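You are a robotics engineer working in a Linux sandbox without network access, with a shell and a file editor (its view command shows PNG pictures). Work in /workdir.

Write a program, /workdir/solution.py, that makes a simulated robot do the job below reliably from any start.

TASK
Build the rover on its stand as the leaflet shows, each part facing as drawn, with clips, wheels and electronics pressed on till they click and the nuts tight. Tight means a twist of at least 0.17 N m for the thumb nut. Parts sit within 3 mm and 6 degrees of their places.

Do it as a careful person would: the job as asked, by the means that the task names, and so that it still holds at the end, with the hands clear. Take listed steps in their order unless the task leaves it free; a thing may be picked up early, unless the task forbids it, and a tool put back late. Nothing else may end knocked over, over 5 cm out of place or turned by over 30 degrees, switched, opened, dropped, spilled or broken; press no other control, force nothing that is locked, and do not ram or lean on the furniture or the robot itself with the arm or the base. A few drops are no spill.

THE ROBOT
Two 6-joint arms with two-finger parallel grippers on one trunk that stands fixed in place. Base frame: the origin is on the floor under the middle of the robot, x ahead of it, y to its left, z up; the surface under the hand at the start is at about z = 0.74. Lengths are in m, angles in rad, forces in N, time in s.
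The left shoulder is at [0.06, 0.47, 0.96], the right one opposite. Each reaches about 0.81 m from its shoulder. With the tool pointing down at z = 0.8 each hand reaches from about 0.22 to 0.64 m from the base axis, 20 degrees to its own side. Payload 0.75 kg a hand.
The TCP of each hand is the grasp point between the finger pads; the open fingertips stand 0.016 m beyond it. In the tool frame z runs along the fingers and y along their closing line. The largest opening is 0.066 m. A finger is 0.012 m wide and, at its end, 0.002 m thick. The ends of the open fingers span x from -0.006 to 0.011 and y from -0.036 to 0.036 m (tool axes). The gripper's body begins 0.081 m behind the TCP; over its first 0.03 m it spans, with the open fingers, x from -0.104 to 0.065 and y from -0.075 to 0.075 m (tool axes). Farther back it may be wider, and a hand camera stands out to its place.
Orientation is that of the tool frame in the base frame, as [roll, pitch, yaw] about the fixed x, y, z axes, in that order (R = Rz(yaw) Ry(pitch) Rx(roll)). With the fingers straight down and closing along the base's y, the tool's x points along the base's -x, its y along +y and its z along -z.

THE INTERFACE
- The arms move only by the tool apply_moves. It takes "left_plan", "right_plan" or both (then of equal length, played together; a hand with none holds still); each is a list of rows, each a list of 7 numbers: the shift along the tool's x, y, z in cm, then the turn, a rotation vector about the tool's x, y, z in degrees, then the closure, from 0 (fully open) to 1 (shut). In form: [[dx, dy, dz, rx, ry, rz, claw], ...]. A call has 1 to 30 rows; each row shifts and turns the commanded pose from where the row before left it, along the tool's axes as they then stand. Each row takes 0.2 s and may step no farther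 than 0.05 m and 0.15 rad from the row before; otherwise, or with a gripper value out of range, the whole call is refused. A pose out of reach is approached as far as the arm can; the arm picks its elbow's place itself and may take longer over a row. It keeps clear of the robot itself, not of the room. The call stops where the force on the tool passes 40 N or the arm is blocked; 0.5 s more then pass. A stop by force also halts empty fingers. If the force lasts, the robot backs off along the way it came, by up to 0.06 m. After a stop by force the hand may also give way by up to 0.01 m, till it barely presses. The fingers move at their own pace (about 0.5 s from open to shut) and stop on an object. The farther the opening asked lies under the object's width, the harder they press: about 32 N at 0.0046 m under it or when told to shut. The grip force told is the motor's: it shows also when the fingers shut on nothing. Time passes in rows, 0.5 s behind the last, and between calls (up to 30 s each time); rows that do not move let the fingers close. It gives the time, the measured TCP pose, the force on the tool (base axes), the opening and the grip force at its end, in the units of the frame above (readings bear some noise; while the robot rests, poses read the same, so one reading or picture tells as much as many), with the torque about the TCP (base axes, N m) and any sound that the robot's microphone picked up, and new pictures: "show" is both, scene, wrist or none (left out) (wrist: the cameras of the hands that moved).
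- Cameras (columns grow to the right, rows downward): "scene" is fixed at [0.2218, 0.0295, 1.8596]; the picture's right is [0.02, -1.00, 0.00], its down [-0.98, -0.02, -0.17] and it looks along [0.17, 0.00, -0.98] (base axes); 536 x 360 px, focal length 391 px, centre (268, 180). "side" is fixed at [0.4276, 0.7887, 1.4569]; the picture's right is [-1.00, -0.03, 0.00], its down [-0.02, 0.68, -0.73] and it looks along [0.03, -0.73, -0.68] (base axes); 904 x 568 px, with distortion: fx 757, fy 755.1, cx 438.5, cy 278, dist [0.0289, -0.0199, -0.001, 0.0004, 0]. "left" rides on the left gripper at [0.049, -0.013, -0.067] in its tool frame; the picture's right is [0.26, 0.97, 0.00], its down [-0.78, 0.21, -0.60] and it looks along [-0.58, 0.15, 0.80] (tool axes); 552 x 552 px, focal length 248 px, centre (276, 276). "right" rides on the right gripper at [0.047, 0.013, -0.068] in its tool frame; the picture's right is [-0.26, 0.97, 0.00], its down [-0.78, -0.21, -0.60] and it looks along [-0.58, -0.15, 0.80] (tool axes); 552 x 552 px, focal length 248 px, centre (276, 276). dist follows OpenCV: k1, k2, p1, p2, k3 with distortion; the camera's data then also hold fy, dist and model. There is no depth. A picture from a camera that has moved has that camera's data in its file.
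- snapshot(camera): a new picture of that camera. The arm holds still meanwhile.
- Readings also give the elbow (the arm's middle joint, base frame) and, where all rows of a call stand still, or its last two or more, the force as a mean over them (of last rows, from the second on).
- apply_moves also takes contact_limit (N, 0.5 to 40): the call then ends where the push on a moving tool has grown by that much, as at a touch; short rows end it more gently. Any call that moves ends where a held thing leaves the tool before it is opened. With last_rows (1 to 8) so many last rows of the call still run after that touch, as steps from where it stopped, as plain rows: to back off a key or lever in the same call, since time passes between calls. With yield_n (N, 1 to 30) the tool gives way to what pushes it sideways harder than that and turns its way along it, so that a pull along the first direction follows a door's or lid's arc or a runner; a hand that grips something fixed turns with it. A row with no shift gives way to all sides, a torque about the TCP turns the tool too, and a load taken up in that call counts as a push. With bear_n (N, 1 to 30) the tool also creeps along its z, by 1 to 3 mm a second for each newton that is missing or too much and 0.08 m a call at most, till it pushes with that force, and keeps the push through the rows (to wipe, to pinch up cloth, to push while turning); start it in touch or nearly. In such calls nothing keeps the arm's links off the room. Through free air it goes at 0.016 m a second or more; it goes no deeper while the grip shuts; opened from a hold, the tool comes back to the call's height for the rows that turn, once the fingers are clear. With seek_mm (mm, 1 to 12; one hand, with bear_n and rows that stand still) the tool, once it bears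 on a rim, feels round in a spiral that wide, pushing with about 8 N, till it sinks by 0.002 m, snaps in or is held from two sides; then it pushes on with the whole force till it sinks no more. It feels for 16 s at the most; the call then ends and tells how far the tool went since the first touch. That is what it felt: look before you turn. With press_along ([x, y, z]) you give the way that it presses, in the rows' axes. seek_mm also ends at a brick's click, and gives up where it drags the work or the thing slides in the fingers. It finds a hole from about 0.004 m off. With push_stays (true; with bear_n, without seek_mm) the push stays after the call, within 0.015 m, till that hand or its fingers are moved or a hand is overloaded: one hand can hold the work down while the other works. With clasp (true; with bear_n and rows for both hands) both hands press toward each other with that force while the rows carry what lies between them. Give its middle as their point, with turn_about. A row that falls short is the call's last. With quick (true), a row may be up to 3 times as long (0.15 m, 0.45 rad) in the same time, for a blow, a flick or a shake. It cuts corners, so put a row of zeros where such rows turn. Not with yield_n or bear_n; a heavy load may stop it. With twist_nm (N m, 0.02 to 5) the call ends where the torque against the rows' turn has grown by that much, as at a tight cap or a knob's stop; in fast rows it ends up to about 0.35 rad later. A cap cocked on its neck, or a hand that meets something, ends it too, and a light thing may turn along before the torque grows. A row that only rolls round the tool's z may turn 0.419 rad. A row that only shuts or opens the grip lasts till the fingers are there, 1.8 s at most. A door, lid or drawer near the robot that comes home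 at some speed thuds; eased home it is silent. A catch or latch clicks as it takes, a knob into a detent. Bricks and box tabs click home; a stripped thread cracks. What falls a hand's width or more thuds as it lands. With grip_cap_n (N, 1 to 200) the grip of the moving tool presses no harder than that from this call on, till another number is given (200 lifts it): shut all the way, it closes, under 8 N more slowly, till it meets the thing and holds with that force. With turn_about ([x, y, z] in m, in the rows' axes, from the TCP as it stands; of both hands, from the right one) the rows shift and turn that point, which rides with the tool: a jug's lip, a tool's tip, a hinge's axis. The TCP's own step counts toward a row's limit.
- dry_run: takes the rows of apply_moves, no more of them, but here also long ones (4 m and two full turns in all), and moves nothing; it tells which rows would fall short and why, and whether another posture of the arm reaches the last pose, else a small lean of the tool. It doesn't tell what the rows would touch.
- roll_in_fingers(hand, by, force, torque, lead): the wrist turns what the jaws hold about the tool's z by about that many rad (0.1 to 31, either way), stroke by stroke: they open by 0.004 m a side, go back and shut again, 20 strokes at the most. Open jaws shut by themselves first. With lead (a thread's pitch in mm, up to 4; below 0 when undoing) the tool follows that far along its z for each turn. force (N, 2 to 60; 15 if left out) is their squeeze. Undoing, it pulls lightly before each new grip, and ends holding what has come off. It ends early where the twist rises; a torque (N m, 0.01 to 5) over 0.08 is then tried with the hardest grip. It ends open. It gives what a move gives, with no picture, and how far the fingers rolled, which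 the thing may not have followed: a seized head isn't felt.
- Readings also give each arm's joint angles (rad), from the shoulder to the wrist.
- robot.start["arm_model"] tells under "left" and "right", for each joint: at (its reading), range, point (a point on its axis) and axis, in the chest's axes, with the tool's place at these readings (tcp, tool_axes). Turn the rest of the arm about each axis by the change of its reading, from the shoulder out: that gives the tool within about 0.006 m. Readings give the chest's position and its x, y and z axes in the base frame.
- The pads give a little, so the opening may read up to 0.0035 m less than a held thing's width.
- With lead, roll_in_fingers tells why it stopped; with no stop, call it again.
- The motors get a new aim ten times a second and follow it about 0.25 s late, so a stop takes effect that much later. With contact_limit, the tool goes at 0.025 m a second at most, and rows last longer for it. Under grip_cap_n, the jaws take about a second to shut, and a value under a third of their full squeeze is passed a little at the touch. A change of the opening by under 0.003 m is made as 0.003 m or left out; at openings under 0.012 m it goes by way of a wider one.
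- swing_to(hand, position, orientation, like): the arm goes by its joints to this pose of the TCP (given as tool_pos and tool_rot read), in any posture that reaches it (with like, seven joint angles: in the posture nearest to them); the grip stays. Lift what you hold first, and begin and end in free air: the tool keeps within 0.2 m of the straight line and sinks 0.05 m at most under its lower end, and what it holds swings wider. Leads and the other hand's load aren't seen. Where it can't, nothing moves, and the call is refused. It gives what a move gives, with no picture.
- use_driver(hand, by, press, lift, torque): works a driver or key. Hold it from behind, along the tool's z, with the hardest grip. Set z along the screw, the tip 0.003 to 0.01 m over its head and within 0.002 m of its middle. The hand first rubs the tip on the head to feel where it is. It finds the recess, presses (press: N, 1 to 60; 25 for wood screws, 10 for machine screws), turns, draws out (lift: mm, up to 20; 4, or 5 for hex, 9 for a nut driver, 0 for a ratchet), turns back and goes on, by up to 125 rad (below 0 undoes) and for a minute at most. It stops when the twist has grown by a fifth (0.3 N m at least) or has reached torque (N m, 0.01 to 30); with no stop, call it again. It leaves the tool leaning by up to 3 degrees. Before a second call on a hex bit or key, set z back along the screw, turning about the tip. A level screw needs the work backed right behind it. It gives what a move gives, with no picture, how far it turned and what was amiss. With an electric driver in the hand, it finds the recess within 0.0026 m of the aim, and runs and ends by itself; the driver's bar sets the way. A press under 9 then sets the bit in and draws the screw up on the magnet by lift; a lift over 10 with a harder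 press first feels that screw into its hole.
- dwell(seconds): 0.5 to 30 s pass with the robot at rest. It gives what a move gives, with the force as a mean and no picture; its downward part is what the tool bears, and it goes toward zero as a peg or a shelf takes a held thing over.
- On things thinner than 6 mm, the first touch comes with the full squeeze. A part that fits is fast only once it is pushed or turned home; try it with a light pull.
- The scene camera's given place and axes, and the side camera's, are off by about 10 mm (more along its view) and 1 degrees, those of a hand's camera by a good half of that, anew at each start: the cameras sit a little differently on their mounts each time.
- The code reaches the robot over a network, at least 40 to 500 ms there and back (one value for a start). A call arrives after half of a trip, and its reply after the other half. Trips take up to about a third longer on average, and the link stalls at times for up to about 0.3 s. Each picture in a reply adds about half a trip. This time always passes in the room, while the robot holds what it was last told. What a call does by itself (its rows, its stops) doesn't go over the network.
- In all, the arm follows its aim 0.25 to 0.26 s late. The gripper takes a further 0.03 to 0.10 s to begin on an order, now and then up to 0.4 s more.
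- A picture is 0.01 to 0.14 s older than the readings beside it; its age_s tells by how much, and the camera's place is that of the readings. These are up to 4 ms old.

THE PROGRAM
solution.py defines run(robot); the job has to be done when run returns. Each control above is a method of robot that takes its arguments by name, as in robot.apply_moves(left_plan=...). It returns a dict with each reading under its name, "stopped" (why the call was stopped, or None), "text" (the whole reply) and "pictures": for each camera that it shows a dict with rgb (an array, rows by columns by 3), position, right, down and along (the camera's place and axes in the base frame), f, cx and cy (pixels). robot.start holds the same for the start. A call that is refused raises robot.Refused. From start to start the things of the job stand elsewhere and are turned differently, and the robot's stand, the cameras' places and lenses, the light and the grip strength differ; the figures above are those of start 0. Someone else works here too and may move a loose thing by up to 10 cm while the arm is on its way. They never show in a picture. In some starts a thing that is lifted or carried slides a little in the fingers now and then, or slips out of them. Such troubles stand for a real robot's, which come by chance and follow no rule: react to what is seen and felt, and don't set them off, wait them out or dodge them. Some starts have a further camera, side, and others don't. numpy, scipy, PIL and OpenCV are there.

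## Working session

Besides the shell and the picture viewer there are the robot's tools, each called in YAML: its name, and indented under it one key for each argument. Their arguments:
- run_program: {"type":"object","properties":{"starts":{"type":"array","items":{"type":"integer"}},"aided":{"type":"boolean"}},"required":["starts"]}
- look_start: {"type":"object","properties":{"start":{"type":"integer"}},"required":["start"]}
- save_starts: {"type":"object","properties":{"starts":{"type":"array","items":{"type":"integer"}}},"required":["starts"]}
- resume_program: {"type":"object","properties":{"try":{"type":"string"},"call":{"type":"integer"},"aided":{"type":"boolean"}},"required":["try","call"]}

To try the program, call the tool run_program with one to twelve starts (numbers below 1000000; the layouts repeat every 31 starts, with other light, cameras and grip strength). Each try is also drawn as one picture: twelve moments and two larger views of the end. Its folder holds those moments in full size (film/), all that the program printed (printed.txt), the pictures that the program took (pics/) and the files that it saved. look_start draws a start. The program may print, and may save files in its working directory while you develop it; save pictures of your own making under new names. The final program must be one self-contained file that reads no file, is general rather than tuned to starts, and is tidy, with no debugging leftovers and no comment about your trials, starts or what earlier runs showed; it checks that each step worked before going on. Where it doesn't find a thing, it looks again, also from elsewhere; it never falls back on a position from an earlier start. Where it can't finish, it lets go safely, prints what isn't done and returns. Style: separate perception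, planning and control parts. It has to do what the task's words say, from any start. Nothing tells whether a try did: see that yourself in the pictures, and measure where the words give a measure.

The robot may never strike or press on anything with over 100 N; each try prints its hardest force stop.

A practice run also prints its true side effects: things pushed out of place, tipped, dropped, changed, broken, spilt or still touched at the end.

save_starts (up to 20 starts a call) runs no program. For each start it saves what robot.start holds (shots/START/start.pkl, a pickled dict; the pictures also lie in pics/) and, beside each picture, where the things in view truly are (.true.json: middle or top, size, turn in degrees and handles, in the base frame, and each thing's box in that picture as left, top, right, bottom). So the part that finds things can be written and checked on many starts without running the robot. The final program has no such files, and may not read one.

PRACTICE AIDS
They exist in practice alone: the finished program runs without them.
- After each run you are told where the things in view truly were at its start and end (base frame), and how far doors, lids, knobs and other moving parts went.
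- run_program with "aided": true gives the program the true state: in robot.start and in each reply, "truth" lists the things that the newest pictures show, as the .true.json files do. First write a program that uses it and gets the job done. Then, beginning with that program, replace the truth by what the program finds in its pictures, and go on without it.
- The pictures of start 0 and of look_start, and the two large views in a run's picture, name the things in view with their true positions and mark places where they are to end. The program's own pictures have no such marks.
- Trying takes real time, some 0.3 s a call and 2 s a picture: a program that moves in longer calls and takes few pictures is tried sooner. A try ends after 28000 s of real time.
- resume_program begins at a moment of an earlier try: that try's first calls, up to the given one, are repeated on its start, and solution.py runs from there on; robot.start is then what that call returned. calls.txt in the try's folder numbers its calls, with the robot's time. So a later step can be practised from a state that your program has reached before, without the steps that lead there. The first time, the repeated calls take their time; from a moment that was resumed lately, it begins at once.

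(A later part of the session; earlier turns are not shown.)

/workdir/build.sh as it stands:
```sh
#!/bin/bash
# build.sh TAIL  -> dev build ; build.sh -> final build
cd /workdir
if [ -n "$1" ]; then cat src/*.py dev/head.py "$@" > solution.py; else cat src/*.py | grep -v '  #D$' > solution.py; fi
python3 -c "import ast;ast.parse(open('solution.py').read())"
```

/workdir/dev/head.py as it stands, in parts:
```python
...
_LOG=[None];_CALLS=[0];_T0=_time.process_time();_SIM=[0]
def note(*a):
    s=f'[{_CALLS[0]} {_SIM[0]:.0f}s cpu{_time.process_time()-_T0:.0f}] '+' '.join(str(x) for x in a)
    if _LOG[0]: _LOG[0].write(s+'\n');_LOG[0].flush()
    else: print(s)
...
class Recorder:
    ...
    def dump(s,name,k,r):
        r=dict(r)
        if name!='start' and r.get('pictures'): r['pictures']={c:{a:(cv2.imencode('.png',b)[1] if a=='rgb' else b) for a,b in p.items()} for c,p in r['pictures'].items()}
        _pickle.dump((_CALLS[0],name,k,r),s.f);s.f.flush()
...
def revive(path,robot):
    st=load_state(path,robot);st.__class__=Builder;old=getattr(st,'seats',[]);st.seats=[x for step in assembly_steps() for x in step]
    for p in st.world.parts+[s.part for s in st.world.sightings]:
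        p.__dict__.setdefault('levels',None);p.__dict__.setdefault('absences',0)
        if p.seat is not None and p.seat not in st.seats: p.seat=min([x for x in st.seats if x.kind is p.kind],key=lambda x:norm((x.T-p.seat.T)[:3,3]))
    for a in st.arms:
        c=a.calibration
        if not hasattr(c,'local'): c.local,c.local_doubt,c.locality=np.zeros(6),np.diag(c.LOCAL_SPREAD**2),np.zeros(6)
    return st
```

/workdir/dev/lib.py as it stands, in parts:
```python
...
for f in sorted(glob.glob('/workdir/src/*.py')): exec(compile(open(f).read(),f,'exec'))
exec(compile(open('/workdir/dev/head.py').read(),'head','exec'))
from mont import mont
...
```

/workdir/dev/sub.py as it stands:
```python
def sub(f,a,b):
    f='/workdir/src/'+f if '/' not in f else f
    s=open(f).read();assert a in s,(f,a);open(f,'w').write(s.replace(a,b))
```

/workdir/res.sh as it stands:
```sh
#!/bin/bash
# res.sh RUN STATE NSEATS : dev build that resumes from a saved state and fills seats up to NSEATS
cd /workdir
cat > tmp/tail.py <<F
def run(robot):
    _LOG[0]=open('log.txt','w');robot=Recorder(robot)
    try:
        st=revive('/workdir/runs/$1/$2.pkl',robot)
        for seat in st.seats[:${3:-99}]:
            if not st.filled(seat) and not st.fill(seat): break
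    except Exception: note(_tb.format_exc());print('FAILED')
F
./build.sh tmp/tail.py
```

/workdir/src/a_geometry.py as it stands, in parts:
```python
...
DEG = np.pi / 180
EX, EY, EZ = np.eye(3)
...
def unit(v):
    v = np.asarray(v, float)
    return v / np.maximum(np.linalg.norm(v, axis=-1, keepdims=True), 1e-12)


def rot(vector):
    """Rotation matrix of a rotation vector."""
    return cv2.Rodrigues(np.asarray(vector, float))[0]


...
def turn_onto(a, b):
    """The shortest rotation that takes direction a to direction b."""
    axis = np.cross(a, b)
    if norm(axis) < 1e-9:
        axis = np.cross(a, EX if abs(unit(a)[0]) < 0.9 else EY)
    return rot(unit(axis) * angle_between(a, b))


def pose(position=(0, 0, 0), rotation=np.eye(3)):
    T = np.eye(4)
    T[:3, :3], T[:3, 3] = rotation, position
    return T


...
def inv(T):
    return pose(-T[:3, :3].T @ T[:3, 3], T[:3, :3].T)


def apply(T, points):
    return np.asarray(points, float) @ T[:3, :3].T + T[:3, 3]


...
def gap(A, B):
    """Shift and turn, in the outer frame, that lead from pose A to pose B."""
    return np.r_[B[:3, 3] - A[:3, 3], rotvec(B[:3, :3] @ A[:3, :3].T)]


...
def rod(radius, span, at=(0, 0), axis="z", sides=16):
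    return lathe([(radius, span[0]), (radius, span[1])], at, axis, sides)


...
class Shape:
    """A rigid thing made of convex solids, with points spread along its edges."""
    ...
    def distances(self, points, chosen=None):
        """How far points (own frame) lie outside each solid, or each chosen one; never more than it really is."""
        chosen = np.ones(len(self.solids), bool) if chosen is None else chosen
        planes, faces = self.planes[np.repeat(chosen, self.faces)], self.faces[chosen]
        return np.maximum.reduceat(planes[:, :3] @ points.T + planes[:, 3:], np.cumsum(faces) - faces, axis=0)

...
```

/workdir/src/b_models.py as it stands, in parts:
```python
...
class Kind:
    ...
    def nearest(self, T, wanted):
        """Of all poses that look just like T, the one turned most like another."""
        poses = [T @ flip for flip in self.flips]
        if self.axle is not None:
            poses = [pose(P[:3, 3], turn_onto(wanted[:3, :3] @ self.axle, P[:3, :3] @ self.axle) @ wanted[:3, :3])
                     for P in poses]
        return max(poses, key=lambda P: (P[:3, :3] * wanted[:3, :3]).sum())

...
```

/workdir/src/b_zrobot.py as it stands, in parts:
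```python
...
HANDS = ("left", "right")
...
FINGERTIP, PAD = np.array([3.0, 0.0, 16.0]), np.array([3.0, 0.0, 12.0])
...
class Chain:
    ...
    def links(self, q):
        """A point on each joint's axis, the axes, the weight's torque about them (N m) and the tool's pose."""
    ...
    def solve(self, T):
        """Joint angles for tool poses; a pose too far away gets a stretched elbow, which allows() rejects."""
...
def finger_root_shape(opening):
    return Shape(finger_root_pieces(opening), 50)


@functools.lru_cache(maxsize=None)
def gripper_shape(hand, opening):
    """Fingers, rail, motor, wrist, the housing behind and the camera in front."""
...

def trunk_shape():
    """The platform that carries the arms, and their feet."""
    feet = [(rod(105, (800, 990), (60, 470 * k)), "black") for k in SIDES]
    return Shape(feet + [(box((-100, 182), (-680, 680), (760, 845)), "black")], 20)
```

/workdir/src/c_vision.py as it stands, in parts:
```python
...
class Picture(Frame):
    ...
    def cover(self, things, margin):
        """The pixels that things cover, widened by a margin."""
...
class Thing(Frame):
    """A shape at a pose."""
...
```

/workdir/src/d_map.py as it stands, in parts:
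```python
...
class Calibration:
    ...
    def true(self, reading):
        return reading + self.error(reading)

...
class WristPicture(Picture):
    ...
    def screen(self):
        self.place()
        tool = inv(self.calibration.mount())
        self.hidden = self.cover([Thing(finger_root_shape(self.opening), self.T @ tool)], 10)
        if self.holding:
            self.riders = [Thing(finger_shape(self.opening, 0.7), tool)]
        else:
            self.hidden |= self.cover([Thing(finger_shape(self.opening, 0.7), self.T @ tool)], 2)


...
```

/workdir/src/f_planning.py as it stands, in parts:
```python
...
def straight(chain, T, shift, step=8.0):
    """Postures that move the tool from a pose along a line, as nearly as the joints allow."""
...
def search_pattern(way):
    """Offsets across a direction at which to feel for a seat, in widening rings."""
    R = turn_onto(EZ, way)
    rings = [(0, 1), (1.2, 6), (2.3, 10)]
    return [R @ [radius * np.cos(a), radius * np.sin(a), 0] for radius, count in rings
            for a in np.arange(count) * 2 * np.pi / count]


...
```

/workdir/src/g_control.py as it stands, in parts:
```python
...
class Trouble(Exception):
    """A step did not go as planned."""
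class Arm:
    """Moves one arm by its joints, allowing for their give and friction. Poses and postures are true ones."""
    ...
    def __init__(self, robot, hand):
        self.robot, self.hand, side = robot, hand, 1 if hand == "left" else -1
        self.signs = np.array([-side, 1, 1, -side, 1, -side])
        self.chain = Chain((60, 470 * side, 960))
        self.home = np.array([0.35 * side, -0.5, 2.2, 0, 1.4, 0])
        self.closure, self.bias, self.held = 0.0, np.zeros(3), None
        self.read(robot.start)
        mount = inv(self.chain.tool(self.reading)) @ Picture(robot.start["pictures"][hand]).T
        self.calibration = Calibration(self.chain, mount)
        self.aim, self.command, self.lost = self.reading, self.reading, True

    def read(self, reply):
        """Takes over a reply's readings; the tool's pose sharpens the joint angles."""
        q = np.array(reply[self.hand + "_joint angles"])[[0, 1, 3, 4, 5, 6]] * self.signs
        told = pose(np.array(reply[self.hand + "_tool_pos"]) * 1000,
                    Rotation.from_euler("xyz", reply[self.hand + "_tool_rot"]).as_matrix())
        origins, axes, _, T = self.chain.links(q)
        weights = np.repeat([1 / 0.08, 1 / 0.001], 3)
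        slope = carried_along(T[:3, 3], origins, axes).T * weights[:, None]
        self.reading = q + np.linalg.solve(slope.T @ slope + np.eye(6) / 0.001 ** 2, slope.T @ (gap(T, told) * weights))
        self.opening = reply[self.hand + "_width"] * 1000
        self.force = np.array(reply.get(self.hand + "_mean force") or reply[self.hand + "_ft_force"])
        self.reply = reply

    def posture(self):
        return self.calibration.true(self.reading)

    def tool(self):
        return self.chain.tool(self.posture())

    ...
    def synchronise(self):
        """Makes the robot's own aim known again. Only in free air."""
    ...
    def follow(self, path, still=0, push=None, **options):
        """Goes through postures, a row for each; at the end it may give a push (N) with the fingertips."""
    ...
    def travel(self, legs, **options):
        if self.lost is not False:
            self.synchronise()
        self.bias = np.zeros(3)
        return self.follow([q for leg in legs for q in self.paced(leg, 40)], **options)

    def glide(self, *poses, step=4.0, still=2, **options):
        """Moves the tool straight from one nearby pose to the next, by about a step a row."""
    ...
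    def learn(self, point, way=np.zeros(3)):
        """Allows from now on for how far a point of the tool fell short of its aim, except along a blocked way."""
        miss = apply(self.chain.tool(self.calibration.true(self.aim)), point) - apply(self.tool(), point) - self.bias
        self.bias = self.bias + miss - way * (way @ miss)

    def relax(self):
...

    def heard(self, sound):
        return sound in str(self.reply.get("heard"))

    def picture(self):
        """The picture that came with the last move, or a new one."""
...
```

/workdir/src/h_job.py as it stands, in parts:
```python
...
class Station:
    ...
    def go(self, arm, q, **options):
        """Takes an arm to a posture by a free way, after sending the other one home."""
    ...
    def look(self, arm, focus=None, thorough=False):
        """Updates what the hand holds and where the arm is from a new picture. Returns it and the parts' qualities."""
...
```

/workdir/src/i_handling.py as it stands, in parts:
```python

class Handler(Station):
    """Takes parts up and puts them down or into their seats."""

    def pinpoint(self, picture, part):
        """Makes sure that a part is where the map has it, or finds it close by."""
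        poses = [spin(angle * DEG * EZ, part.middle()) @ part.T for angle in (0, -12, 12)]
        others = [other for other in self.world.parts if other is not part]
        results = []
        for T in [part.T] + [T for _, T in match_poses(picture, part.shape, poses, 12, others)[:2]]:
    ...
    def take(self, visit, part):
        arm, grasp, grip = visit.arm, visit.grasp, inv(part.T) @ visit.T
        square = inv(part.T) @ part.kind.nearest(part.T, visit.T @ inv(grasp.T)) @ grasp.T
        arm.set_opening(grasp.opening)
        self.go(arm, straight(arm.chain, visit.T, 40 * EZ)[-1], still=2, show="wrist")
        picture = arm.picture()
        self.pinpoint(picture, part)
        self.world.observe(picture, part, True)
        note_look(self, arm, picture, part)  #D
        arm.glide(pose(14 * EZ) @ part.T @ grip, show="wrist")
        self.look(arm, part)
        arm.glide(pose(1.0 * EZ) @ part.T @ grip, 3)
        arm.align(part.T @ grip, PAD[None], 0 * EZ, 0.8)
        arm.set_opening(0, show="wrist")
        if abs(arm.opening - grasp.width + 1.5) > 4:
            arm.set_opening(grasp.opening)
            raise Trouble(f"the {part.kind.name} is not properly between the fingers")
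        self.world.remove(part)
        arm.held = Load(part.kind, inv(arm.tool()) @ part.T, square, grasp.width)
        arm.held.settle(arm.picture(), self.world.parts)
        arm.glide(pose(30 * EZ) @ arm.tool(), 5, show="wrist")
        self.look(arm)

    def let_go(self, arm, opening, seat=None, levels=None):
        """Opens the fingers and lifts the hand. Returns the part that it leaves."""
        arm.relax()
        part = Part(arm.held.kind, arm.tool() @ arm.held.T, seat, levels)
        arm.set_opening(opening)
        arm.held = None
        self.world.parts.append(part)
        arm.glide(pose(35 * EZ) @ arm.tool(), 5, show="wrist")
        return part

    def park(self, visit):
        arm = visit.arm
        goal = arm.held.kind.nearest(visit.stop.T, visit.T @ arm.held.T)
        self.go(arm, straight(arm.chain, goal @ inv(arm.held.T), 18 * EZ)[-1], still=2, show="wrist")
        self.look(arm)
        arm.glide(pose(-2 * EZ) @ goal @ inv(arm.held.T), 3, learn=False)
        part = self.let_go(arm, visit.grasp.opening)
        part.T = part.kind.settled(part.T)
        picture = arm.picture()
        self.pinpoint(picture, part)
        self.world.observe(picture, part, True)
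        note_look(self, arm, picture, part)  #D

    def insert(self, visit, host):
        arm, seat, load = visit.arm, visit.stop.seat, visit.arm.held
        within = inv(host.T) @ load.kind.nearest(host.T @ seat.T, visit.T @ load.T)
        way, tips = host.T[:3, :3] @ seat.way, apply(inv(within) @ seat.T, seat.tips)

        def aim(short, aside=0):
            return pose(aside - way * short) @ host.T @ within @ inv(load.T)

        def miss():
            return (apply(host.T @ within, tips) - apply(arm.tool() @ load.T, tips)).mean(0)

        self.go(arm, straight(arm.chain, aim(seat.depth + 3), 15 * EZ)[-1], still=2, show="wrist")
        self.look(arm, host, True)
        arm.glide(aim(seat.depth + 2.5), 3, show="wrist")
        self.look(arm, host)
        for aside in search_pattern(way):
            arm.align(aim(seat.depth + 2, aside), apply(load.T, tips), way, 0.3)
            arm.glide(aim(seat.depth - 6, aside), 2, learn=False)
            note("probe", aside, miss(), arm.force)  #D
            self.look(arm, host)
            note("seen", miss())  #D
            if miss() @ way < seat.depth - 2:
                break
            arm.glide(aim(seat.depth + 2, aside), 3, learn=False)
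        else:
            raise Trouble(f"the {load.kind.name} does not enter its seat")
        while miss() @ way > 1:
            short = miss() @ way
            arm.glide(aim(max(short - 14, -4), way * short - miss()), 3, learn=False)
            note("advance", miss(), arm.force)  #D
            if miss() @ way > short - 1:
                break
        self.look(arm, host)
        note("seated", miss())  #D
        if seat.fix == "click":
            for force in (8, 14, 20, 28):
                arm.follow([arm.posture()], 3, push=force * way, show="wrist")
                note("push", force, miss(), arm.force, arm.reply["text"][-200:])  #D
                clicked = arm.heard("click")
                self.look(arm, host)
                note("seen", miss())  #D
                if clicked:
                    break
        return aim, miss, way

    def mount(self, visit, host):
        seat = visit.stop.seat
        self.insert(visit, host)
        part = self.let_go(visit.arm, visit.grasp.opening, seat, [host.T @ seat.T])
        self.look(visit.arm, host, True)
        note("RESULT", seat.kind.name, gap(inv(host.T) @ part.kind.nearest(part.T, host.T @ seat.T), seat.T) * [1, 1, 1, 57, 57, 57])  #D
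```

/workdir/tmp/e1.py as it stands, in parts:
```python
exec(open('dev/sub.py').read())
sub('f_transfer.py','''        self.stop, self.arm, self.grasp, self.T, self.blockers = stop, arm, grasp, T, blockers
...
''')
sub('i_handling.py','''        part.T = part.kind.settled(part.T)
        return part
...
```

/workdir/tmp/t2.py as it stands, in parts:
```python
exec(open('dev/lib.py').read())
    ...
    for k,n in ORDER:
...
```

```bash
cd /workdir && python3 - <<'E'
import pickle,numpy as np
np.set_printoptions(precision=2,suppress=True)
r=pickle.load(open('runs/018_start23/res.pkl','rb'))
for n in 'ABCD':
    for key in dict.fromkeys((x[1],x[2]) for x in r):
        m=np.array([x[4:] for x in r if x[0]==n and (x[1],x[2])==key]);print(n,key,'first',m[0],'rms rest',np.sqrt((m[1:]**2).mean(0)))
    m=np.array([x[4:] for x in r if x[0]==n and x[3]>0]);print('==',n,np.sqrt((m**2).mean(0)))
E
grep -E "first|onward" runs/018_start23/log.txt; sed -n 1,32p runs/018_start23/log.txt
```

```text
A ('left', 20) first [ 0.13 -0.16  0.2 ] rms rest [0.88 0.77 2.15]
A ('left', 0) first [ 0.09 -0.35 -0.3 ] rms rest [0.76 0.33 1.81]
A ('right', 42) first [-0.18 -0.18 -1.2 ] rms rest [0.44 0.87 0.59]
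A ('right', 5) first [-0.5   0.96 -0.2 ] rms rest [0.84 0.51 1.51]
== A [0.75 0.66 1.63]
B ('left', 20) first [ 0.17 -0.89  0.51] rms rest [0.53 0.58 1.13]
B ('left', 0) first [-1.78 -0.65 -3.48] rms rest [0.19 0.55 0.64]
B ('right', 42) first [-0.4  -0.94  0.71] rms rest [0.27 0.54 0.89]
B ('right', 5) first [ 0.03 -0.05 -2.  ] rms rest [0.63 0.93 0.29]
== B [0.44 0.67 0.8 ]
C ('left', 20) first [ 0.48  1.56 -0.61] rms rest [0.87 0.89 0.8 ]
C ('left', 0) first [ 0.08  0.41 -0.68] rms rest [0.68 0.34 1.63]
C ('right', 42) first [-0.45  1.11  0.28] rms rest [0.39 0.76 0.98]
C ('right', 5) first [-0.29 -0.07  0.21] rms rest [0.35 0.57 0.4 ]
== C [0.61 0.67 1.05]
D ('left', 20) first [-1.15  0.27 -0.9 ] rms rest [0.51 0.44 1.19]
D ('left', 0) first [-0.53  0.08  0.03] rms rest [0.51 0.63 0.27]
D ('right', 42) first [-0.58  0.25  0.68] rms rest [0.53 0.72 0.28]
D ('right', 5) first [ 0.06 -0.04  0.6 ] rms rest [0.61 0.28 0.31]
== D [0.54 0.55 0.65]
[4 11s cpu0] first [ 0.56  0.88 -1.91]
[11 29s cpu0]  onward [0.56 0.54 1.63]
[18 47s cpu0]  onward [0.06 0.12 0.11]
[25 72s cpu0]  onward [-0.68 -0.12  0.41]
[32 92s cpu0]  onward [-0.06 -0.13 -0.01]
[35 103s cpu0] first [-0.24 -0.4  -0.29]
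[42 120s cpu0]  onward [ 0.32  0.27 -0.2 ]
[49 138s cpu0]  onward [0.51 0.16 0.31]
[56 163s cpu1]  onward [-0.06 -0.45 -0.09]
[63 183s cpu1]  onward [ 0.31  0.29 -0.38]
[66 195s cpu1] first [-0.77  0.91 -0.49]
[73 212s cpu1]  onward [ 0.19 -0.46  0.82]
[80 230s cpu1]  onward [ 0.02 -0.03 -0.04]
[87 255s cpu1]  onward [0.07 0.04 0.51]
[94 276s cpu1]  onward [-0.03  0.7   0.97]
[97 287s cpu1] first [ 1.26 -1.21  1.21]
[104 304s cpu1]  onward [0.71 0.14 0.19]
[111 322s cpu1]  onward [-0.01 -0.16 -0.49]
[118 348s cpu1]  onward [-0.34  0.52 -0.3 ]
[125 368s cpu1]  onward [0.07 0.3  0.78]
[2 4s cpu0] q [-0.8   0.69  1.04 -0.    1.06  0.3 ]
[4 11s cpu0] first [ 0.56  0.88 -1.91]
[5 14s cpu0] A 0 [ 0.13 -0.16  0.2 ] bias [-0.12  0.88 -1.71] [-0.    0.18  0.14]
[6 17s cpu0] A 1 [ 0.33 -0.6   0.11] bias [ 0.21  0.3  -1.61] [-0.16 -0.05  0.21]
[7 20s cpu0] A 2 [ 0.36  0.97 -0.49] bias [ 0.57  1.28 -2.09] [0.05 0.06 0.17]
[8 22s cpu0] A 3 [ 1.01 -1.04  3.8 ] bias [1.58 0.24 1.71] [-0.18 -0.12  0.14]
[9 25s cpu0] A 4 [-1.28 -0.76 -2.87] bias [ 0.31 -0.52 -1.16] [-0.05 -0.09 -0.03]
[10 27s cpu0] A 5 [-0.99  0.21 -0.5 ] bias [-0.68 -0.3  -1.66] [-0.04 -0.04 -0.05]
[11 29s cpu0]  onward [0.56 0.54 1.63]
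[12 32s cpu0] B 0 [ 0.17 -0.89  0.51] bias [-0.51 -1.19 -1.15] [-0.04  0.01  0.11]
[13 35s cpu0] B 1 [ 0.42  0.63 -0.3 ] bias [-0.09 -0.56 -1.45] [-0.12  0.1   0.04]
[14 37s cpu0] B 2 [ 0.59 -0.72  1.3 ] bias [ 0.5  -1.28 -0.15] [-0.12 -0.07  0.04]
[15 40s cpu0] B 3 [-0.65 -0.56 -1.69] bias [-0.15 -1.83 -1.84] [ 0.09  0.03 -0.28]
[16 43s cpu0] B 4 [0.3  0.26 1.1 ] bias [ 0.15 -1.58 -0.73] [-0.14 -0.1   0.01]
[17 45s cpu0] B 5 [-0.62 -0.62 -0.72] bias [-0.46 -2.2  -1.45] [-0.03 -0.02  0.1 ]
[18 47s cpu0]  onward [0.06 0.12 0.11]
[19 51s cpu0] C 0 [ 0.48  1.56 -0.61] bias [ 0.02 -0.67 -2.06] [ 0.01 -0.02 -0.15]
[20 55s cpu0] C 1 [-0.01  0.93 -0.31] bias [ 0.01  0.34 -2.37] [-0.04  0.05  0.01]
[21 59s cpu0] C 2 [ 0.54 -0.55  0.6 ] bias [ 0.55 -0.03 -1.77] [0.16 0.15 0.09]
[22 63s cpu0] C 3 [-0.31 -1.42  0.11] bias [ 0.24 -1.42 -1.65] [-0.12  0.08  0.07]
[23 67s cpu0] C 4 [ 1.66  0.85 -0.4 ] bias [ 1.91 -0.56 -2.06] [-0.19  0.09  0.27]
[24 70s cpu0] C 5 [ 0.77 -0.24  1.6 ] bias [ 2.68 -0.86 -0.46] [-0.17  0.07  0.15]
[25 72s cpu0]  onward [-0.68 -0.12  0.41]
[26 75s cpu0] D 0 [-1.15  0.27 -0.9 ] bias [ 1.53 -0.69 -1.36] [-0.04  0.03  0.19]
[27 78s cpu0] D 1 [0.21 0.05 1.4 ] bias [ 1.74 -0.63  0.04] [-0.2  -0.    0.08]
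[28 81s cpu0] D 2 [-0.94  0.65 -2.11] bias [ 0.8  -0.07 -2.07] [ 0.   0.2 -0. ]
[29 84s cpu0] D 3 [-0.38  0.05  0.6 ] bias [ 0.42  0.1  -1.47] [-0.15  0.09  0.17]
[30 87s cpu0] D 4 [ 0.3  -0.6  -0.41] bias [ 0.72 -0.33 -1.87] [0.06 0.37 0.28]
[31 90s cpu0] D 5 [-0.34 -0.43  0.41] bias [ 0.38 -0.9  -1.46] [-0.02  0.11  0.13]
[32 92s cpu0]  onward [-0.06 -0.13 -0.01]
[33 96s cpu0] q [-0.67  0.33  1.6   0.    1.21  1.5 ]
[35 103s cpu0] first [-0.24 -0.4  -0.29]
```

```bash
cd /workdir && cat > dev/x6.py <<'E'
def run(robot):
    _LOG[0]=open('log.txt','w');robot=Recorder(robot);rng=np.random.default_rng(0);res=[]
    try:
        arms=[Arm(robot,h) for h in HANDS]
        for a in arms: a.lost=a.home;a.synchronise()
        for arm,p,tilt,roll in ((arms[0],(480,40,900),20,0.3),(arms[0],(400,200,900),0,1.5),(arms[1],(560,-20,900),42,-0.5),(arms[1],(450,-80,900),5,1.0)):
            out=unit((np.array(p)-arm.chain.shoulder)*[1,1,0]);tan=np.cross(EZ,out)
            z=unit(np.sin(tilt*DEG)*out-np.cos(tilt*DEG)*EZ);y=rot(roll*z)@tan;T=pose(p,np.c_[np.cross(y,z),y,z])
            q=arm.chain.solve(pose(18*EZ)@T);note('q',q)
            arm.travel([(arm.posture(),q)],still=2)
            for name,d,gain,still,way in (('3g1',3,1,2,-EZ),('3g.6',3,.6,2,-EZ),('1.5g.7',1.5,.7,2,-EZ),('3g.7s0',3,.7,0,-EZ),('6g.7',6,.7,2,-EZ),('H+',3,.7,2,EY),('H-',3,.7,2,-EY)):
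                arm.glide(pose(-way*(8*d+14))@T,pose(-way*8*d)@T,step=8);arm.learn(PAD)
                for k in range(8):
                    G=pose(-way*d*(7-k))@T
                    arm.glide(G,step=3.5,still=still);m=apply(G,PAD)-apply(arm.tool(),PAD)
                    res.append((name,arm.hand,tilt,k,*((m@out,m@tan,m[2]) if way[2] else m)));b=arm.bias;arm.learn(PAD);arm.bias=b+gain*(arm.bias-b)
                    note(name,k,np.array(res[-1][4:]),'bias',np.array([arm.bias@out,arm.bias@tan,arm.bias[2]]),gap(arm.tool(),G)[3:]/DEG)
            arm.travel([(arm.posture(),arm.home)])
    except Exception: note(_tb.format_exc());print('FAILED')
    _pickle.dump(res,open('res.pkl','wb'))
E
./build.sh dev/x6.py; cat > tmp/r6.py <<'E'
import pickle,numpy as np,sys,glob
np.set_printoptions(precision=2,suppress=True)
r=[x for f in glob.glob('runs/%s_*/res.pkl'%sys.argv[1]) for x in pickle.load(open(f,'rb'))]
for n in dict.fromkeys(x[0] for x in r):
    m=np.array([x[4:] for x in r if x[0]==n and x[3]>0]);f=np.array([x[4:] for x in r if x[0]==n and x[3]==0]);print('==',n,np.sqrt((m**2).mean(0)),'mean',m.mean(0),'max',np.abs(m).max(0),'first',np.sqrt((f**2).mean(0)))
E
```

```text
(no output)
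```

run_program:
  starts: [4]

```text
start 4: the program ran to its end; ended at 394 s after 262 calls; force stops 0; side effects: none; picture: runs/019_start4/film.png
truly, at the start (base frame, m): rover chassis middle [0.45, 0.162, 0.784], turned -90.0 degrees; upper deck middle [0.455, -0.257, 0.768], turned -97.0 degrees; rover battery middle [0.321, -0.035, 0.75], turned -51.0 degrees; rover motor middle [0.274, 0.098, 0.751], turned 10.0 degrees; rover motor middle [0.3, -0.144, 0.751], turned 171.0 degrees; tall spacer middle [0.318, 0.207, 0.761], turned -65.0 degrees; tall spacer middle [0.303, 0.255, 0.761], turned 36.0 degrees; tall spacer middle [0.347, 0.058, 0.761], turned -65.0 degrees; tall spacer middle [0.497, 0.374, 0.761], turned 78.0 degrees; rover wheel middle [0.242, 0.176, 0.776], turned 143.0 degrees; motor clip middle [0.435, 0.069, 0.748], turned -67.0 degrees; rover wheel middle [0.267, -0.402, 0.776], turned -1.0 degrees; motor clip middle [0.249, -0.221, 0.748], turned 2.0 degrees; thumb nut middle [0.401, -0.151, 0.746], turned 175.0 degrees; thumb nut middle [0.667, -0.387, 0.746], turned -120.0 degrees; thumb nut middle [0.486, -0.468, 0.746], turned 171.0 degrees
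truly, at the end (base frame, m): rover chassis middle [0.45, 0.162, 0.784], turned -90.0 degrees; upper deck middle [0.455, -0.257, 0.768], turned -97.0 degrees; rover battery middle [0.321, -0.035, 0.75], turned -51.0 degrees; rover motor middle [0.274, 0.098, 0.751], turned 10.0 degrees; rover motor middle [0.3, -0.144, 0.751], turned 171.0 degrees; tall spacer middle [0.318, 0.207, 0.761], turned -65.0 degrees; tall spacer middle [0.303, 0.255, 0.761], turned 36.0 degrees; tall spacer middle [0.347, 0.058, 0.761], turned -65.0 degrees; tall spacer middle [0.497, 0.374, 0.761], turned 78.0 degrees; rover wheel middle [0.242, 0.176, 0.776], turned 143.0 degrees; motor clip middle [0.435, 0.069, 0.748], turned -67.0 degrees; rover wheel middle [0.267, -0.402, 0.776], turned -1.0 degrees; motor clip middle [0.249, -0.221, 0.748], turned 2.0 degrees; thumb nut middle [0.401, -0.151, 0.746], turned 175.0 degrees; thumb nut middle [0.667, -0.387, 0.746], turned -120.0 degrees; thumb nut middle [0.486, -0.468, 0.746], turned 171.0 degrees
```

```bash
cd /workdir && python3 tmp/r6.py 019; grep -E "H\+|1.5g" runs/019*/log.txt | head -32
```

```text
== 3g1 [0.46 0.43 0.77] mean [0.06 0.05 0.07] max [1.49 1.08 1.98] first [0.37 0.52 0.49]
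== 3g.6 [0.33 0.41 0.78] mean [0.01 0.05 0.1 ] max [0.79 0.95 2.69] first [0.25 0.59 0.29]
== 1.5g.7 [0.52 0.58 0.68] mean [ 0.04 -0.07  0.21] max [1.77 1.51 1.4 ] first [0.35 0.53 0.51]
== 3g.7s0 [0.5 0.4 1. ] mean [-0.    0.03  0.08] max [1.23 0.95 3.15] first [0.14 0.43 0.55]
== 6g.7 [0.49 0.36 0.6 ] mean [-0.17 -0.11 -0.21] max [1.51 0.72 1.8 ] first [0.47 0.43 0.69]
== H+ [0.49 0.33 0.43] mean [ 0.02  0.02 -0.04] max [0.91 0.77 0.91] first [0.77 0.75 0.33]
== H- [0.47 0.33 0.39] mean [-0.06  0.03 -0.01] max [1.   0.72 0.88] first [0.73 0.61 0.17]
[23 38s cpu0] 1.5g.7 0 [ 0.32 -0.53 -0.69] bias [ 0.02 -0.98 -1.93] [-0.13  0.18  0.13]
[24 39s cpu0] 1.5g.7 1 [-0.04 -0.46  0.2 ] bias [-0.01 -1.25 -1.78] [-0.15  0.15  0.06]
[25 40s cpu0] 1.5g.7 2 [0.05 0.3  0.29] bias [ 0.03 -1.02 -1.58] [-0.17  0.17  0.06]
[26 42s cpu0] 1.5g.7 3 [-0.17  0.23 -0.  ] bias [-0.09 -0.81 -1.58] [-0.18  0.19  0.16]
[27 43s cpu0] 1.5g.7 4 [0.28 0.23 0.3 ] bias [ 0.1  -0.58 -1.37] [-0.22  0.18  0.24]
[28 44s cpu0] 1.5g.7 5 [0.21 0.16 1.38] bias [ 0.25 -0.38 -0.4 ] [-0.33  0.09  0.24]
[29 45s cpu0] 1.5g.7 6 [0.32 0.08 0.2 ] bias [ 0.31 -0.22 -0.34] [-0.37  0.08  0.25]
[30 46s cpu0] 1.5g.7 7 [-0.33 -0.05 -0.6 ] bias [ 0.08 -0.14 -0.76] [-0.24  0.17  0.22]
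[50 75s cpu0] H+ 0 [-0.12 -0.01  0.49] bias [ 0.35 -0.63 -0.42] [-0.15  0.02  0.15]
[51 76s cpu0] H+ 1 [-0.22  0.28 -0.49] bias [ 0.1  -0.6  -0.76] [-0.17 -0.    0.21]
[52 78s cpu0] H+ 2 [0.87 0.31 0.1 ] bias [ 0.37 -0.01 -0.69] [-0.16  0.02  0.17]
[53 79s cpu0] H+ 3 [-0.43 -0.2  -0.7 ] bias [ 0.26 -0.33 -1.17] [-0.08  0.04  0.12]
[54 80s cpu0] H+ 4 [ 0.47 -0.21  0.3 ] bias [ 0.59 -0.2  -0.97] [-0.14  0.01  0.1 ]
[55 82s cpu0] H+ 5 [-0.23 -0.01 -0.29] bias [ 0.48 -0.31 -1.17] [-0.12  0.03  0.09]
[56 83s cpu0] H+ 6 [-0.33  0.4   0.91] bias [ 0.12 -0.29 -0.53] [-0.1   0.05  0.17]
[57 84s cpu0] H+ 7 [-0.45  0.02 -0.42] bias [-0.11 -0.5  -0.82] [-0.09  0.1   0.18]
[88 135s cpu1] 1.5g.7 0 [ 0.12  0.11 -0.48] bias [ 0.8  -0.78 -1.4 ] [-0.    0.07 -0.05]
[89 136s cpu1] 1.5g.7 1 [-0.19  0.08 -0.61] bias [ 0.66 -0.79 -1.82] [-0.    0.07 -0.05]
[90 138s cpu1] 1.5g.7 2 [-0.3   0.02 -0.08] bias [ 0.45 -0.84 -1.88] [ 0.    0.08 -0.05]
[91 139s cpu1] 1.5g.7 3 [-0.67 -0.15 -0.38] bias [-0.02 -0.96 -2.15] [ 0.    0.09 -0.06]
[92 140s cpu1] 1.5g.7 4 [ 0.54 -0.08  0.82] bias [ 0.35 -1.06 -1.58] [-0.02  0.06 -0.05]
[93 142s cpu1] 1.5g.7 5 [0.66 0.26 0.01] bias [ 0.73 -0.85 -1.64] [-0.    0.06 -0.04]
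[94 143s cpu1] 1.5g.7 6 [0.31 0.11 0.72] bias [ 1.01 -0.81 -1.09] [-0.04 -0.06 -0.07]
[95 144s cpu1] 1.5g.7 7 [ 0.08 -0.07  0.01] bias [ 1.15 -0.93 -1.  ] [-0.05 -0.05 -0.08]
[115 172s cpu1] H+ 0 [-0.84  0.91 -0.21] bias [-0.52 -0.53 -1.66] [0.1  0.21 0.22]
[116 173s cpu1] H+ 1 [ 0.34  0.43 -0.39] bias [-0.52 -0.18 -1.94] [0.07 0.19 0.21]
[117 175s cpu1] H+ 2 [ 0.12  0.43 -0.19] bias [-0.64  0.07 -2.07] [0.16 0.29 0.19]
[118 176s cpu1] H+ 3 [ 0.53 -0.46  0.53] bias [-0.16  0.   -1.7 ] [0.08 0.19 0.22]
[119 177s cpu1] H+ 4 [-0.19  0.05  0.1 ] bias [-0.28 -0.09 -1.63] [0.14 0.25 0.26]
[120 178s cpu1] H+ 5 [-0.56 -0.18  0.6 ] bias [-0.52 -0.47 -1.21] [0.11 0.22 0.23]
[121 180s cpu1] H+ 6 [ 0.28 -0.18 -0.49] bias [-0.29 -0.49 -1.56] [0.14 0.21 0.18]
[122 181s cpu1] H+ 7 [ 0.45 -0.16 -0.57] bias [ 0.03 -0.42 -1.96] [0.16 0.2  0.22]
```

```bash
cd /workdir && python3 - <<'E'
exec(open('dev/sub.py').read())
f='g_control.py'
sub(f,'''        self.bias = self.bias + miss - way * (way @ miss)
''','''        self.bias = self.bias + 0.65 * (miss - way * (way @ miss))

    def close_in(self, T, point, way, distances, **options):
        """Nears a pose in short steps through free air, each of which corrects the next."""
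        for distance in distances:
            self.glide(pose(-way * distance) @ T, **(options if distance == distances[-1] else {}))
            self.learn(point)
''')
sub(f,'''    def heard(self, sound):
        return sound in str(self.reply.get("heard"))

''','')
sub(f,"        self.reply = reply\n","        self.reply, self.sounds = reply, self.sounds + str(reply.get(\"heard\") or \"\")\n        if reply.get('heard'): note('HEARD', reply['heard'])  #D\n")
sub(f,"        self.closure, self.bias, self.held = 0.0, np.zeros(3), None","        self.closure, self.bias, self.held, self.sounds = 0.0, np.zeros(3), None, \"\"")
sub('b_zrobot.py','''def trunk_shape():''','''def limb_shape():
    """Upper arm or forearm, from the joint at its root, in short lengths."""
    return Shape([(rod(42, (z, z + 40), sides=8), "black") for z in range(-20, 280, 40)], 50)


def trunk_shape():''')
sub('b_zrobot.py','def limb_shape():','@functools.lru_cache(maxsize=None)\ndef limb_shape():')
sub('d_map.py','''        self.hidden = self.cover([Thing(finger_root_shape(self.opening), self.T @ tool)], 10)
''','''        joints = self.calibration.chain.links(self.calibration.true(self.reading))[0][1:4]
        limbs = [Thing(limb_shape(), pose(a, turn_onto(EZ, b - a))) for a, b in zip(joints, joints[1:])]
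        self.hidden = self.cover([Thing(finger_root_shape(self.opening), self.T @ tool), *limbs], 10)
''')
f='i_handling.py'
sub(f,'''        arm.glide(pose(14 * EZ) @ part.T @ grip, show="wrist")
        self.look(arm, part)
        arm.glide(pose(1.0 * EZ) @ part.T @ grip, 3)
        arm.align(part.T @ grip, PAD[None], 0 * EZ, 0.8)
''','''        arm.close_in(part.T @ grip, PAD, -EZ, [16], show="wrist")
        self.look(arm, part)
        arm.close_in(part.T @ grip, PAD, -EZ, [10, 4, 0])
        note("at grasp", apply(part.T @ grip, PAD) - apply(arm.tool(), PAD))  #D
''')
sub(f,'arm.glide(pose(30 * EZ) @ arm.tool(), 5, show="wrist")','arm.glide(pose(30 * EZ) @ arm.tool(), show="wrist")')
sub(f,'arm.glide(pose(35 * EZ) @ arm.tool(), 5, show="wrist")','arm.glide(pose(35 * EZ) @ arm.tool(), show="wrist")')
sub(f,'''        arm.glide(pose(-2 * EZ) @ goal @ inv(arm.held.T), 3, learn=False)
''','''        arm.close_in(goal @ inv(arm.held.T), PAD, -EZ, [6])
        arm.glide(pose(-2 * EZ) @ goal @ inv(arm.held.T))
''')
s=open('src/'+f).read()
a=s.index("    def insert(");b=s.index("    def mount(")
s=s[:a]+'''    def insert(self, visit, host):
        """Brings a held part into its seat, as far as it goes without force."""
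        arm, fitting = visit.arm, Fitting(visit, host)
        depth, way = fitting.seat.depth, fitting.way
        self.go(arm, straight(arm.chain, fitting.aim(depth + 12), 10 * EZ)[-1], still=2, show="wrist")
        self.look(arm, host, True)
        for aside in search_pattern(way):
            arm.close_in(fitting.aim(depth, aside), fitting.tip(), way, [11, 7], show="wrist")
            self.look(arm, host)
            arm.close_in(fitting.aim(depth, aside), fitting.tip(), way, [4.5, 2])
            note("before", fitting.miss())  #D
            arm.glide(fitting.aim(depth - 8, aside), step=2.5, show="wrist")
            note("probe", aside, fitting.miss(), arm.force)  #D
            self.look(arm, host)
            note("seen", fitting.miss())  #D
            if fitting.short() < depth - 2.5:
                break
            arm.glide(fitting.aim(depth + 16, aside))
        else:
            raise Trouble(f"the {fitting.seat.kind.name} does not enter its seat")
        while fitting.short() > 1:
            short = fitting.short()
            arm.glide(fitting.aim(max(short - 12, -4), way * short - fitting.miss()), step=3)
            note("advance", fitting.miss(), arm.force)  #D
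            if fitting.short() > short - 2:
                break
        return fitting

    def press(self, arm, direction):
        """Pushes harder and harder till something clicks. Returns whether it did."""
        for force in (6, 9, 12, 16, 20, 25):
            if "snap" in arm.sounds:
                break
            arm.aim = arm.reading
            arm.follow([arm.posture()], 2, push=force * direction, show="wrist")
            note("push", force, arm.force)  #D
        return "snap" in arm.sounds

    def mount(self, visit, host):
        arm, seat = visit.arm, visit.stop.seat
        arm.sounds = ""
        fitting = self.insert(visit, host)
        if seat.fix in ("click", "squeeze"):
            inward = -host.T[:3, 0] * np.sign(seat.T[0, 3]) * (seat.fix == "click")
            self.press(arm, fitting.way + 0.3 * inward)
        self.look(arm, host)
        note("seated", fitting.miss())  #D
        part = self.let_go(arm, visit.grasp.opening, seat, [host.T @ seat.T])
        self.look(arm, host, True)
        note("RESULT", seat.kind.name, gap(inv(host.T) @ part.kind.nearest(part.T, host.T @ seat.T), seat.T) * [1, 1, 1, 57, 57, 57])  #D
'''
s=s.replace('''class Handler(Station):''','''class Fitting:
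    """A held part on its way into a seat."""

    def __init__(self, visit, host):
        self.arm, self.load, self.seat, self.host = visit.arm, visit.arm.held, visit.stop.seat, host
        self.within = inv(host.T) @ self.load.kind.nearest(host.T @ self.seat.T, visit.T @ self.load.T)
        self.way = host.T[:3, :3] @ self.seat.way
        self.middle = apply(inv(self.within) @ self.seat.T, self.seat.tips.mean(0))

    def tip(self):
        """The middle of the points that touch first, in the tool's frame."""
        return apply(self.load.T, self.middle)

    def aim(self, short, aside=0):
        """The tool's pose with the part so far short of home, and shifted aside."""
        return pose(aside - self.way * short) @ self.host.T @ self.within @ inv(self.load.T)

    def miss(self):
        return apply(self.host.T @ self.within, self.middle) - apply(self.arm.tool(), self.tip())

    def short(self):
        return self.miss() @ self.way


class Handler(Station):''')
open('src/'+f,'w').write(s)
sub('f_planning.py','''    rings = [(0, 1), (1.2, 6), (2.3, 10)]''','''    rings = [(0, 2), (0.9, 6), (1.8, 9)]''')
sub('dev/head.py',"        c=a.calibration\n","        c=a.calibration\n        for k,v in dict(aim=a.reading,bias=np.zeros(3),sounds='').items(): a.__dict__.setdefault(k,v)\n")
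E
./res.sh 016_start23 state178 8
```

```text
(no output)
```

resume_program:
  try: "016_start23"
  call: 178

```text
start 23: the program ran to its end; ended at 516 s after 24 calls; force stops 0; side effects: none; picture: runs/020_start23/film.png
truly, at the start (base frame, m): rover chassis middle [0.357, 0.157, 0.784], turned -92.0 degrees; upper deck middle [0.465, -0.215, 0.767], turned 112.0 degrees; rover battery middle [0.28, -0.018, 0.75], turned 21.0 degrees; rover motor middle [0.238, 0.063, 0.751], turned 23.0 degrees; rover motor middle [0.25, -0.149, 0.751], turned 148.0 degrees; tall spacer middle [0.612, 0.25, 0.761], turned -140.0 degrees; tall spacer middle [0.487, 0.151, 0.761], turned -4.0 degrees; tall spacer middle [0.547, 0.078, 0.761], turned 103.0 degrees; tall spacer middle [0.33, 0.336, 0.761], turned 149.0 degrees; rover wheel middle [0.258, 0.294, 0.776], turned -171.0 degrees; motor clip middle [0.335, 0.048, 0.748], turned -112.0 degrees; rover wheel middle [0.267, -0.266, 0.776], turned 30.0 degrees; motor clip middle [0.235, -0.394, 0.748], turned 174.0 degrees; thumb nut middle [0.568, -0.437, 0.746], turned -140.0 degrees; thumb nut middle [0.614, -0.351, 0.746], turned 77.0 degrees; thumb nut middle [0.457, -0.41, 0.746], turned 39.0 degrees
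truly, at the end (base frame, m): rover chassis middle [0.424, -0.05, 0.804], turned -90.0 degrees; upper deck middle [0.465, -0.215, 0.767], turned 112.0 degrees; rover battery middle [0.387, -0.049, 0.794], turned 89.0 degrees; rover motor middle [0.45, -0.003, 0.795], turned 108.0 degrees; rover motor middle [0.45, -0.098, 0.795], turned 103.0 degrees; tall spacer middle [0.612, 0.25, 0.761], turned -140.0 degrees; tall spacer middle [0.487, 0.151, 0.761], turned -4.0 degrees; tall spacer middle [0.547, 0.078, 0.761], turned 103.0 degrees; tall spacer middle [0.33, 0.336, 0.761], turned 149.0 degrees; rover wheel middle [0.258, 0.294, 0.776], turned -171.0 degrees; motor clip middle [0.447, -0.011, 0.802], turned 91.0 degrees; rover wheel middle [0.267, -0.266, 0.776], turned 30.0 degrees; motor clip middle [0.235, -0.394, 0.748], turned 174.0 degrees; thumb nut middle [0.568, -0.437, 0.746], turned -140.0 degrees; thumb nut middle [0.614, -0.351, 0.746], turned 77.0 degrees; thumb nut middle [0.457, -0.41, 0.746], turned 39.0 degrees
clip: no clip can be brought to its seat
clip: no clip can be brought to its seat
clip: no clip can be brought to its seat
clip: no clip can be brought to its seat
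clip: no clip can be brought to its seat
clip: no clip can be brought to its seat
clip: no clip can be brought to its seat
clip: no clip can be brought to its seat
```

```bash
cd /workdir && cat > tmp/lg.sh <<'E'
#!/bin/bash
# lg.sh RUN [from] [to] : the log without perception chatter
f=$(ls -d /workdir/runs/$(printf %03d $1)_*${4:-}|head -1)/log.txt
grep -vE "\] (observe|load|opening|examine|found|stand view|fingers|spoked)" $f | awk -v a=${2:-0} -v b=${3:-99999} '{n=substr($1,2)+0; if($1!~/^\[[0-9]/ || (n>=a&&n<=b)) print}' | sed -E 's/ [0-9]+s cpu[0-9]+\]/]/; s/  +/ /g' | cut -c1-220
E
chmod +x tmp/lg.sh; tmp/lg.sh 20
```

```text
[178] plan clip 5.1 | l w27 [337. 48. 748.] tilt 45 | l w27 [450. -11. 802.] tilt 45 
[181] pinpoint clip 0.83 0.7
[185] at grasp [-0.14 -0.06 -0.27]
[186] settle 0.65 [-0.28 0.04 -0.2 0.07 0.12 -0.04] pinch at [ 3.2 0.16 11.66]
[193] before [ -0.08 0.43 -23.65]
[194] probe [0. 0. 0.] [ -0.94 1.13 -16.79] [ 0.42 -2.11 3.58]
[194] seen [ -0.91 1.03 -16.76]
[195] advance [-0.4 0. -5.14] [-5.94 11.36 3.44]
[196] advance [-0.87 1.07 -1.79] [-2.04 -0.62 6.99]
[197] advance [-0.97 1.08 -1.7 ] [-10. 16.1 9.31]
[198] push 6 [-1.5 1.98 2.52]
[199] HEARD snap
[199] push 9 [ 0.66 -2.43 2.61]
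[199] SLIP [ 0.85 -0.29 -0.69 0.56 2.35 0.18] 0.42 0.49
[199] seated [ 0.03 -0.39 -1.4 ]
[202] RESULT clip [-0.44 -0.11 -0.47 -0.25 -0.16 -1.28]
[202] checkpoint 5
[202] plan clip inf
[202] TROUBLE no clip can be brought to its seat
[202] checkpoint 5
[202] plan clip inf
[202] TROUBLE no clip can be brought to its seat
[202] checkpoint 5
[202] plan clip inf
[202] TROUBLE no clip can be brought to its seat
[202] checkpoint 5
[202] plan clip inf
[202] TROUBLE no clip can be brought to its seat
[202] checkpoint 5
[202] plan clip inf
[202] TROUBLE no clip can be brought to its seat
[202] checkpoint 5
[202] plan clip inf
[202] TROUBLE no clip can be brought to its seat
[202] checkpoint 5
[202] plan clip inf
[202] TROUBLE no clip can be brought to its seat
[202] checkpoint 5
[202] plan clip inf
[202] TROUBLE no clip can be brought to its seat
[202] checkpoint 5
```

```bash
cd /workdir && cat tmp/p1.py; echo ------; cat tmp/p2.py; echo -----; cat tmp/allfind.sh; cat dev/t_survey.py
```

```text
exec(open('dev/lib.py').read())
for s in sys.argv[1:]:
    print('=====',s)
    st,pics=load_state(f'tmp/found{s}.pkl');W=st.world
    for p in W.parts: p.seat=None;p.part=None
    for p in W.clutter: p.part=None
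    W.table=np.vstack([apply(p.T,p.shape.corners) for p in W.parts])
    hosts={STAND:W.of(STAND)[0].T}
    real=list(W.parts);aside=[p for p in W.parts if p.loose() and clearance(p.solid(),Thing(rover_shadow(p.kind not in (CHASSIS,BATTERY,MOTOR,CLIP)),hosts[STAND]))<10 and p.kind is not CHASSIS]
    print('aside',[p.kind.name for p in aside])
    for p in aside:
        seats=[x for stp in assembly_steps() for x in stp if x.kind is p.kind];lg=_LOG[0];_LOG[0]=open('/dev/null','w')
        H={STAND:hosts[STAND],CHASSIS:pose((0,0,44))@hosts[STAND],DECK:pose((0,0,90))@hosts[STAND]}
        cost,vs=plan_transfers(W,st.arms,p,[Stop(H[x.host],x) for x in seats],aside=True);_LOG[0]=lg
        if vs: p.T=vs[1].stop.T
        if cost>9: print('  aside',p.kind.name,cost,[b.kind.name for v in vs for b in v.blockers])
    for step in assembly_steps():
        for seat in step:
            t=time.time();c=[]
            for part in [p for p in W.of(seat.kind) if p.loose()]:
                lg=_LOG[0];_LOG[0]=open('/dev/null','w');c.append((*plan_transfers(W,st.arms,part,[Stop(hosts[seat.host],seat)]),part));_LOG[0]=lg
                if c[-1][0]<6:break
            if not c: continue
            cost,vs,part=min(c,key=lambda e:e[0])
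            if cost>5.5: print(part.kind.name,'%.1f %.0fs'%(cost,time.time()-t),*[f"|{v.arm.hand[0]} w{v.grasp.width:.0f} t{angle_between(v.T[:3, 2], -EZ) / DEG:.0f}{[b.kind.name for b in v.blockers] or ''}"+(f' {v.stop.T[:2,3].round()}' if k%2 and k<len(vs)-1 else '') for k,v in enumerate(vs)],flush=True)
            W.parts.remove(part);T=hosts[seat.host]@seat.T;W.parts.append(Part(seat.kind,T,seat));hosts[seat.kind]=T
------
exec(open('dev/lib.py').read())
import collections
s=sys.argv[1];K=globals()[sys.argv[2]]
st,pics=load_state(f'tmp/found{s}.pkl');W=st.world
for p in W.parts: p.seat=None;p.part=None
for p in W.clutter: p.part=None
W.table=np.vstack([apply(p.T,p.shape.corners) for p in W.parts])
hosts={STAND:W.of(STAND)[0].T};print('stand',hosts[STAND][:3,3])
def diag(stop,part,name):
    holds=[(a,g) for a in st.arms for g in grasps_of(K)];room=Room(W.obstacles(part))
    tr=Transfers(K,holds,stop,[],[stop],room,room);c=tr.cost[0];out=collections.defaultdict(collections.Counter)
    for y,h in zip(*np.nonzero(np.isfinite(c))):
        a,g=holds[h];T=stop.T@K.symmetries[y]@g.T;sh=gripper_shape(a.hand,g.opening)
        why={(o.part.kind.name if o.part else 'clutter') for r in (0,18,45) for o,d in room.within(Thing(sh,pose(r*EZ)@T),1)}
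        if height_over_table(Thing(sh,T))<0.7: why.add('table')
        t=angle_between(T[:3,2],-EZ)/DEG*(-1 if T[2,0]>0 else 1)
        out[a.hand[0],round(g.width),int(round(t/5)*5)][','.join(sorted(w[:5] for w in why)) or 'OK']+=1
    print(name,stop.T[:3,3].round(),' '.join(f"{k[0]}w{k[1]}t{k[2]}:"+('OK%d'%v['OK'] if 'OK' in v else '/'.join(list(v)[:2])) for k,v in sorted(out.items())))
for step in assembly_steps():
    for seat in step:
        ps=[p for p in W.of(seat.kind) if p.loose()]
        if not ps: continue
        if seat.kind is K: diag(Stop(ps[0].T),ps[0],'PICK');diag(Stop(hosts[seat.host],seat),ps[0],'SEAT')
        W.parts.remove(ps[0]);T=hosts[seat.host]@seat.T;W.parts.append(Part(seat.kind,T,seat));hosts[seat.kind]=T
-----
export OMP_NUM_THREADS=1 OPENBLAS_NUM_THREADS=1; (python3 tmp/t2.py runs/013_start{0,1,2,6,8} > tmp/o1.txt 2>&1 &  python3 tmp/t2.py runs/013_start{9,12,17,19,26} runs/012_start23 > tmp/o2.txt 2>&1; wait); cat tmp/o1.txt tmp/o2.txt; for s in 0 1 2 6 8 9 12 17 19 23 26; do grep found tmp/find$s.txt | sed 's/.*found //; s/\[.*//; s/thumb //;s/upper //' | grep -E "$1" | tr '\n' ' '; echo; done
def run(robot):
    _LOG[0]=open('log.txt','w');robot=Recorder(robot)
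    try:
        st=Station(robot);st.get_bearings();st.take_stock()
        save_state(st,'stock.pkl');note('done');print(_CALLS[0],[k.name for k in st.missing()])
    except Exception: note(_tb.format_exc());print('FAILED')
```

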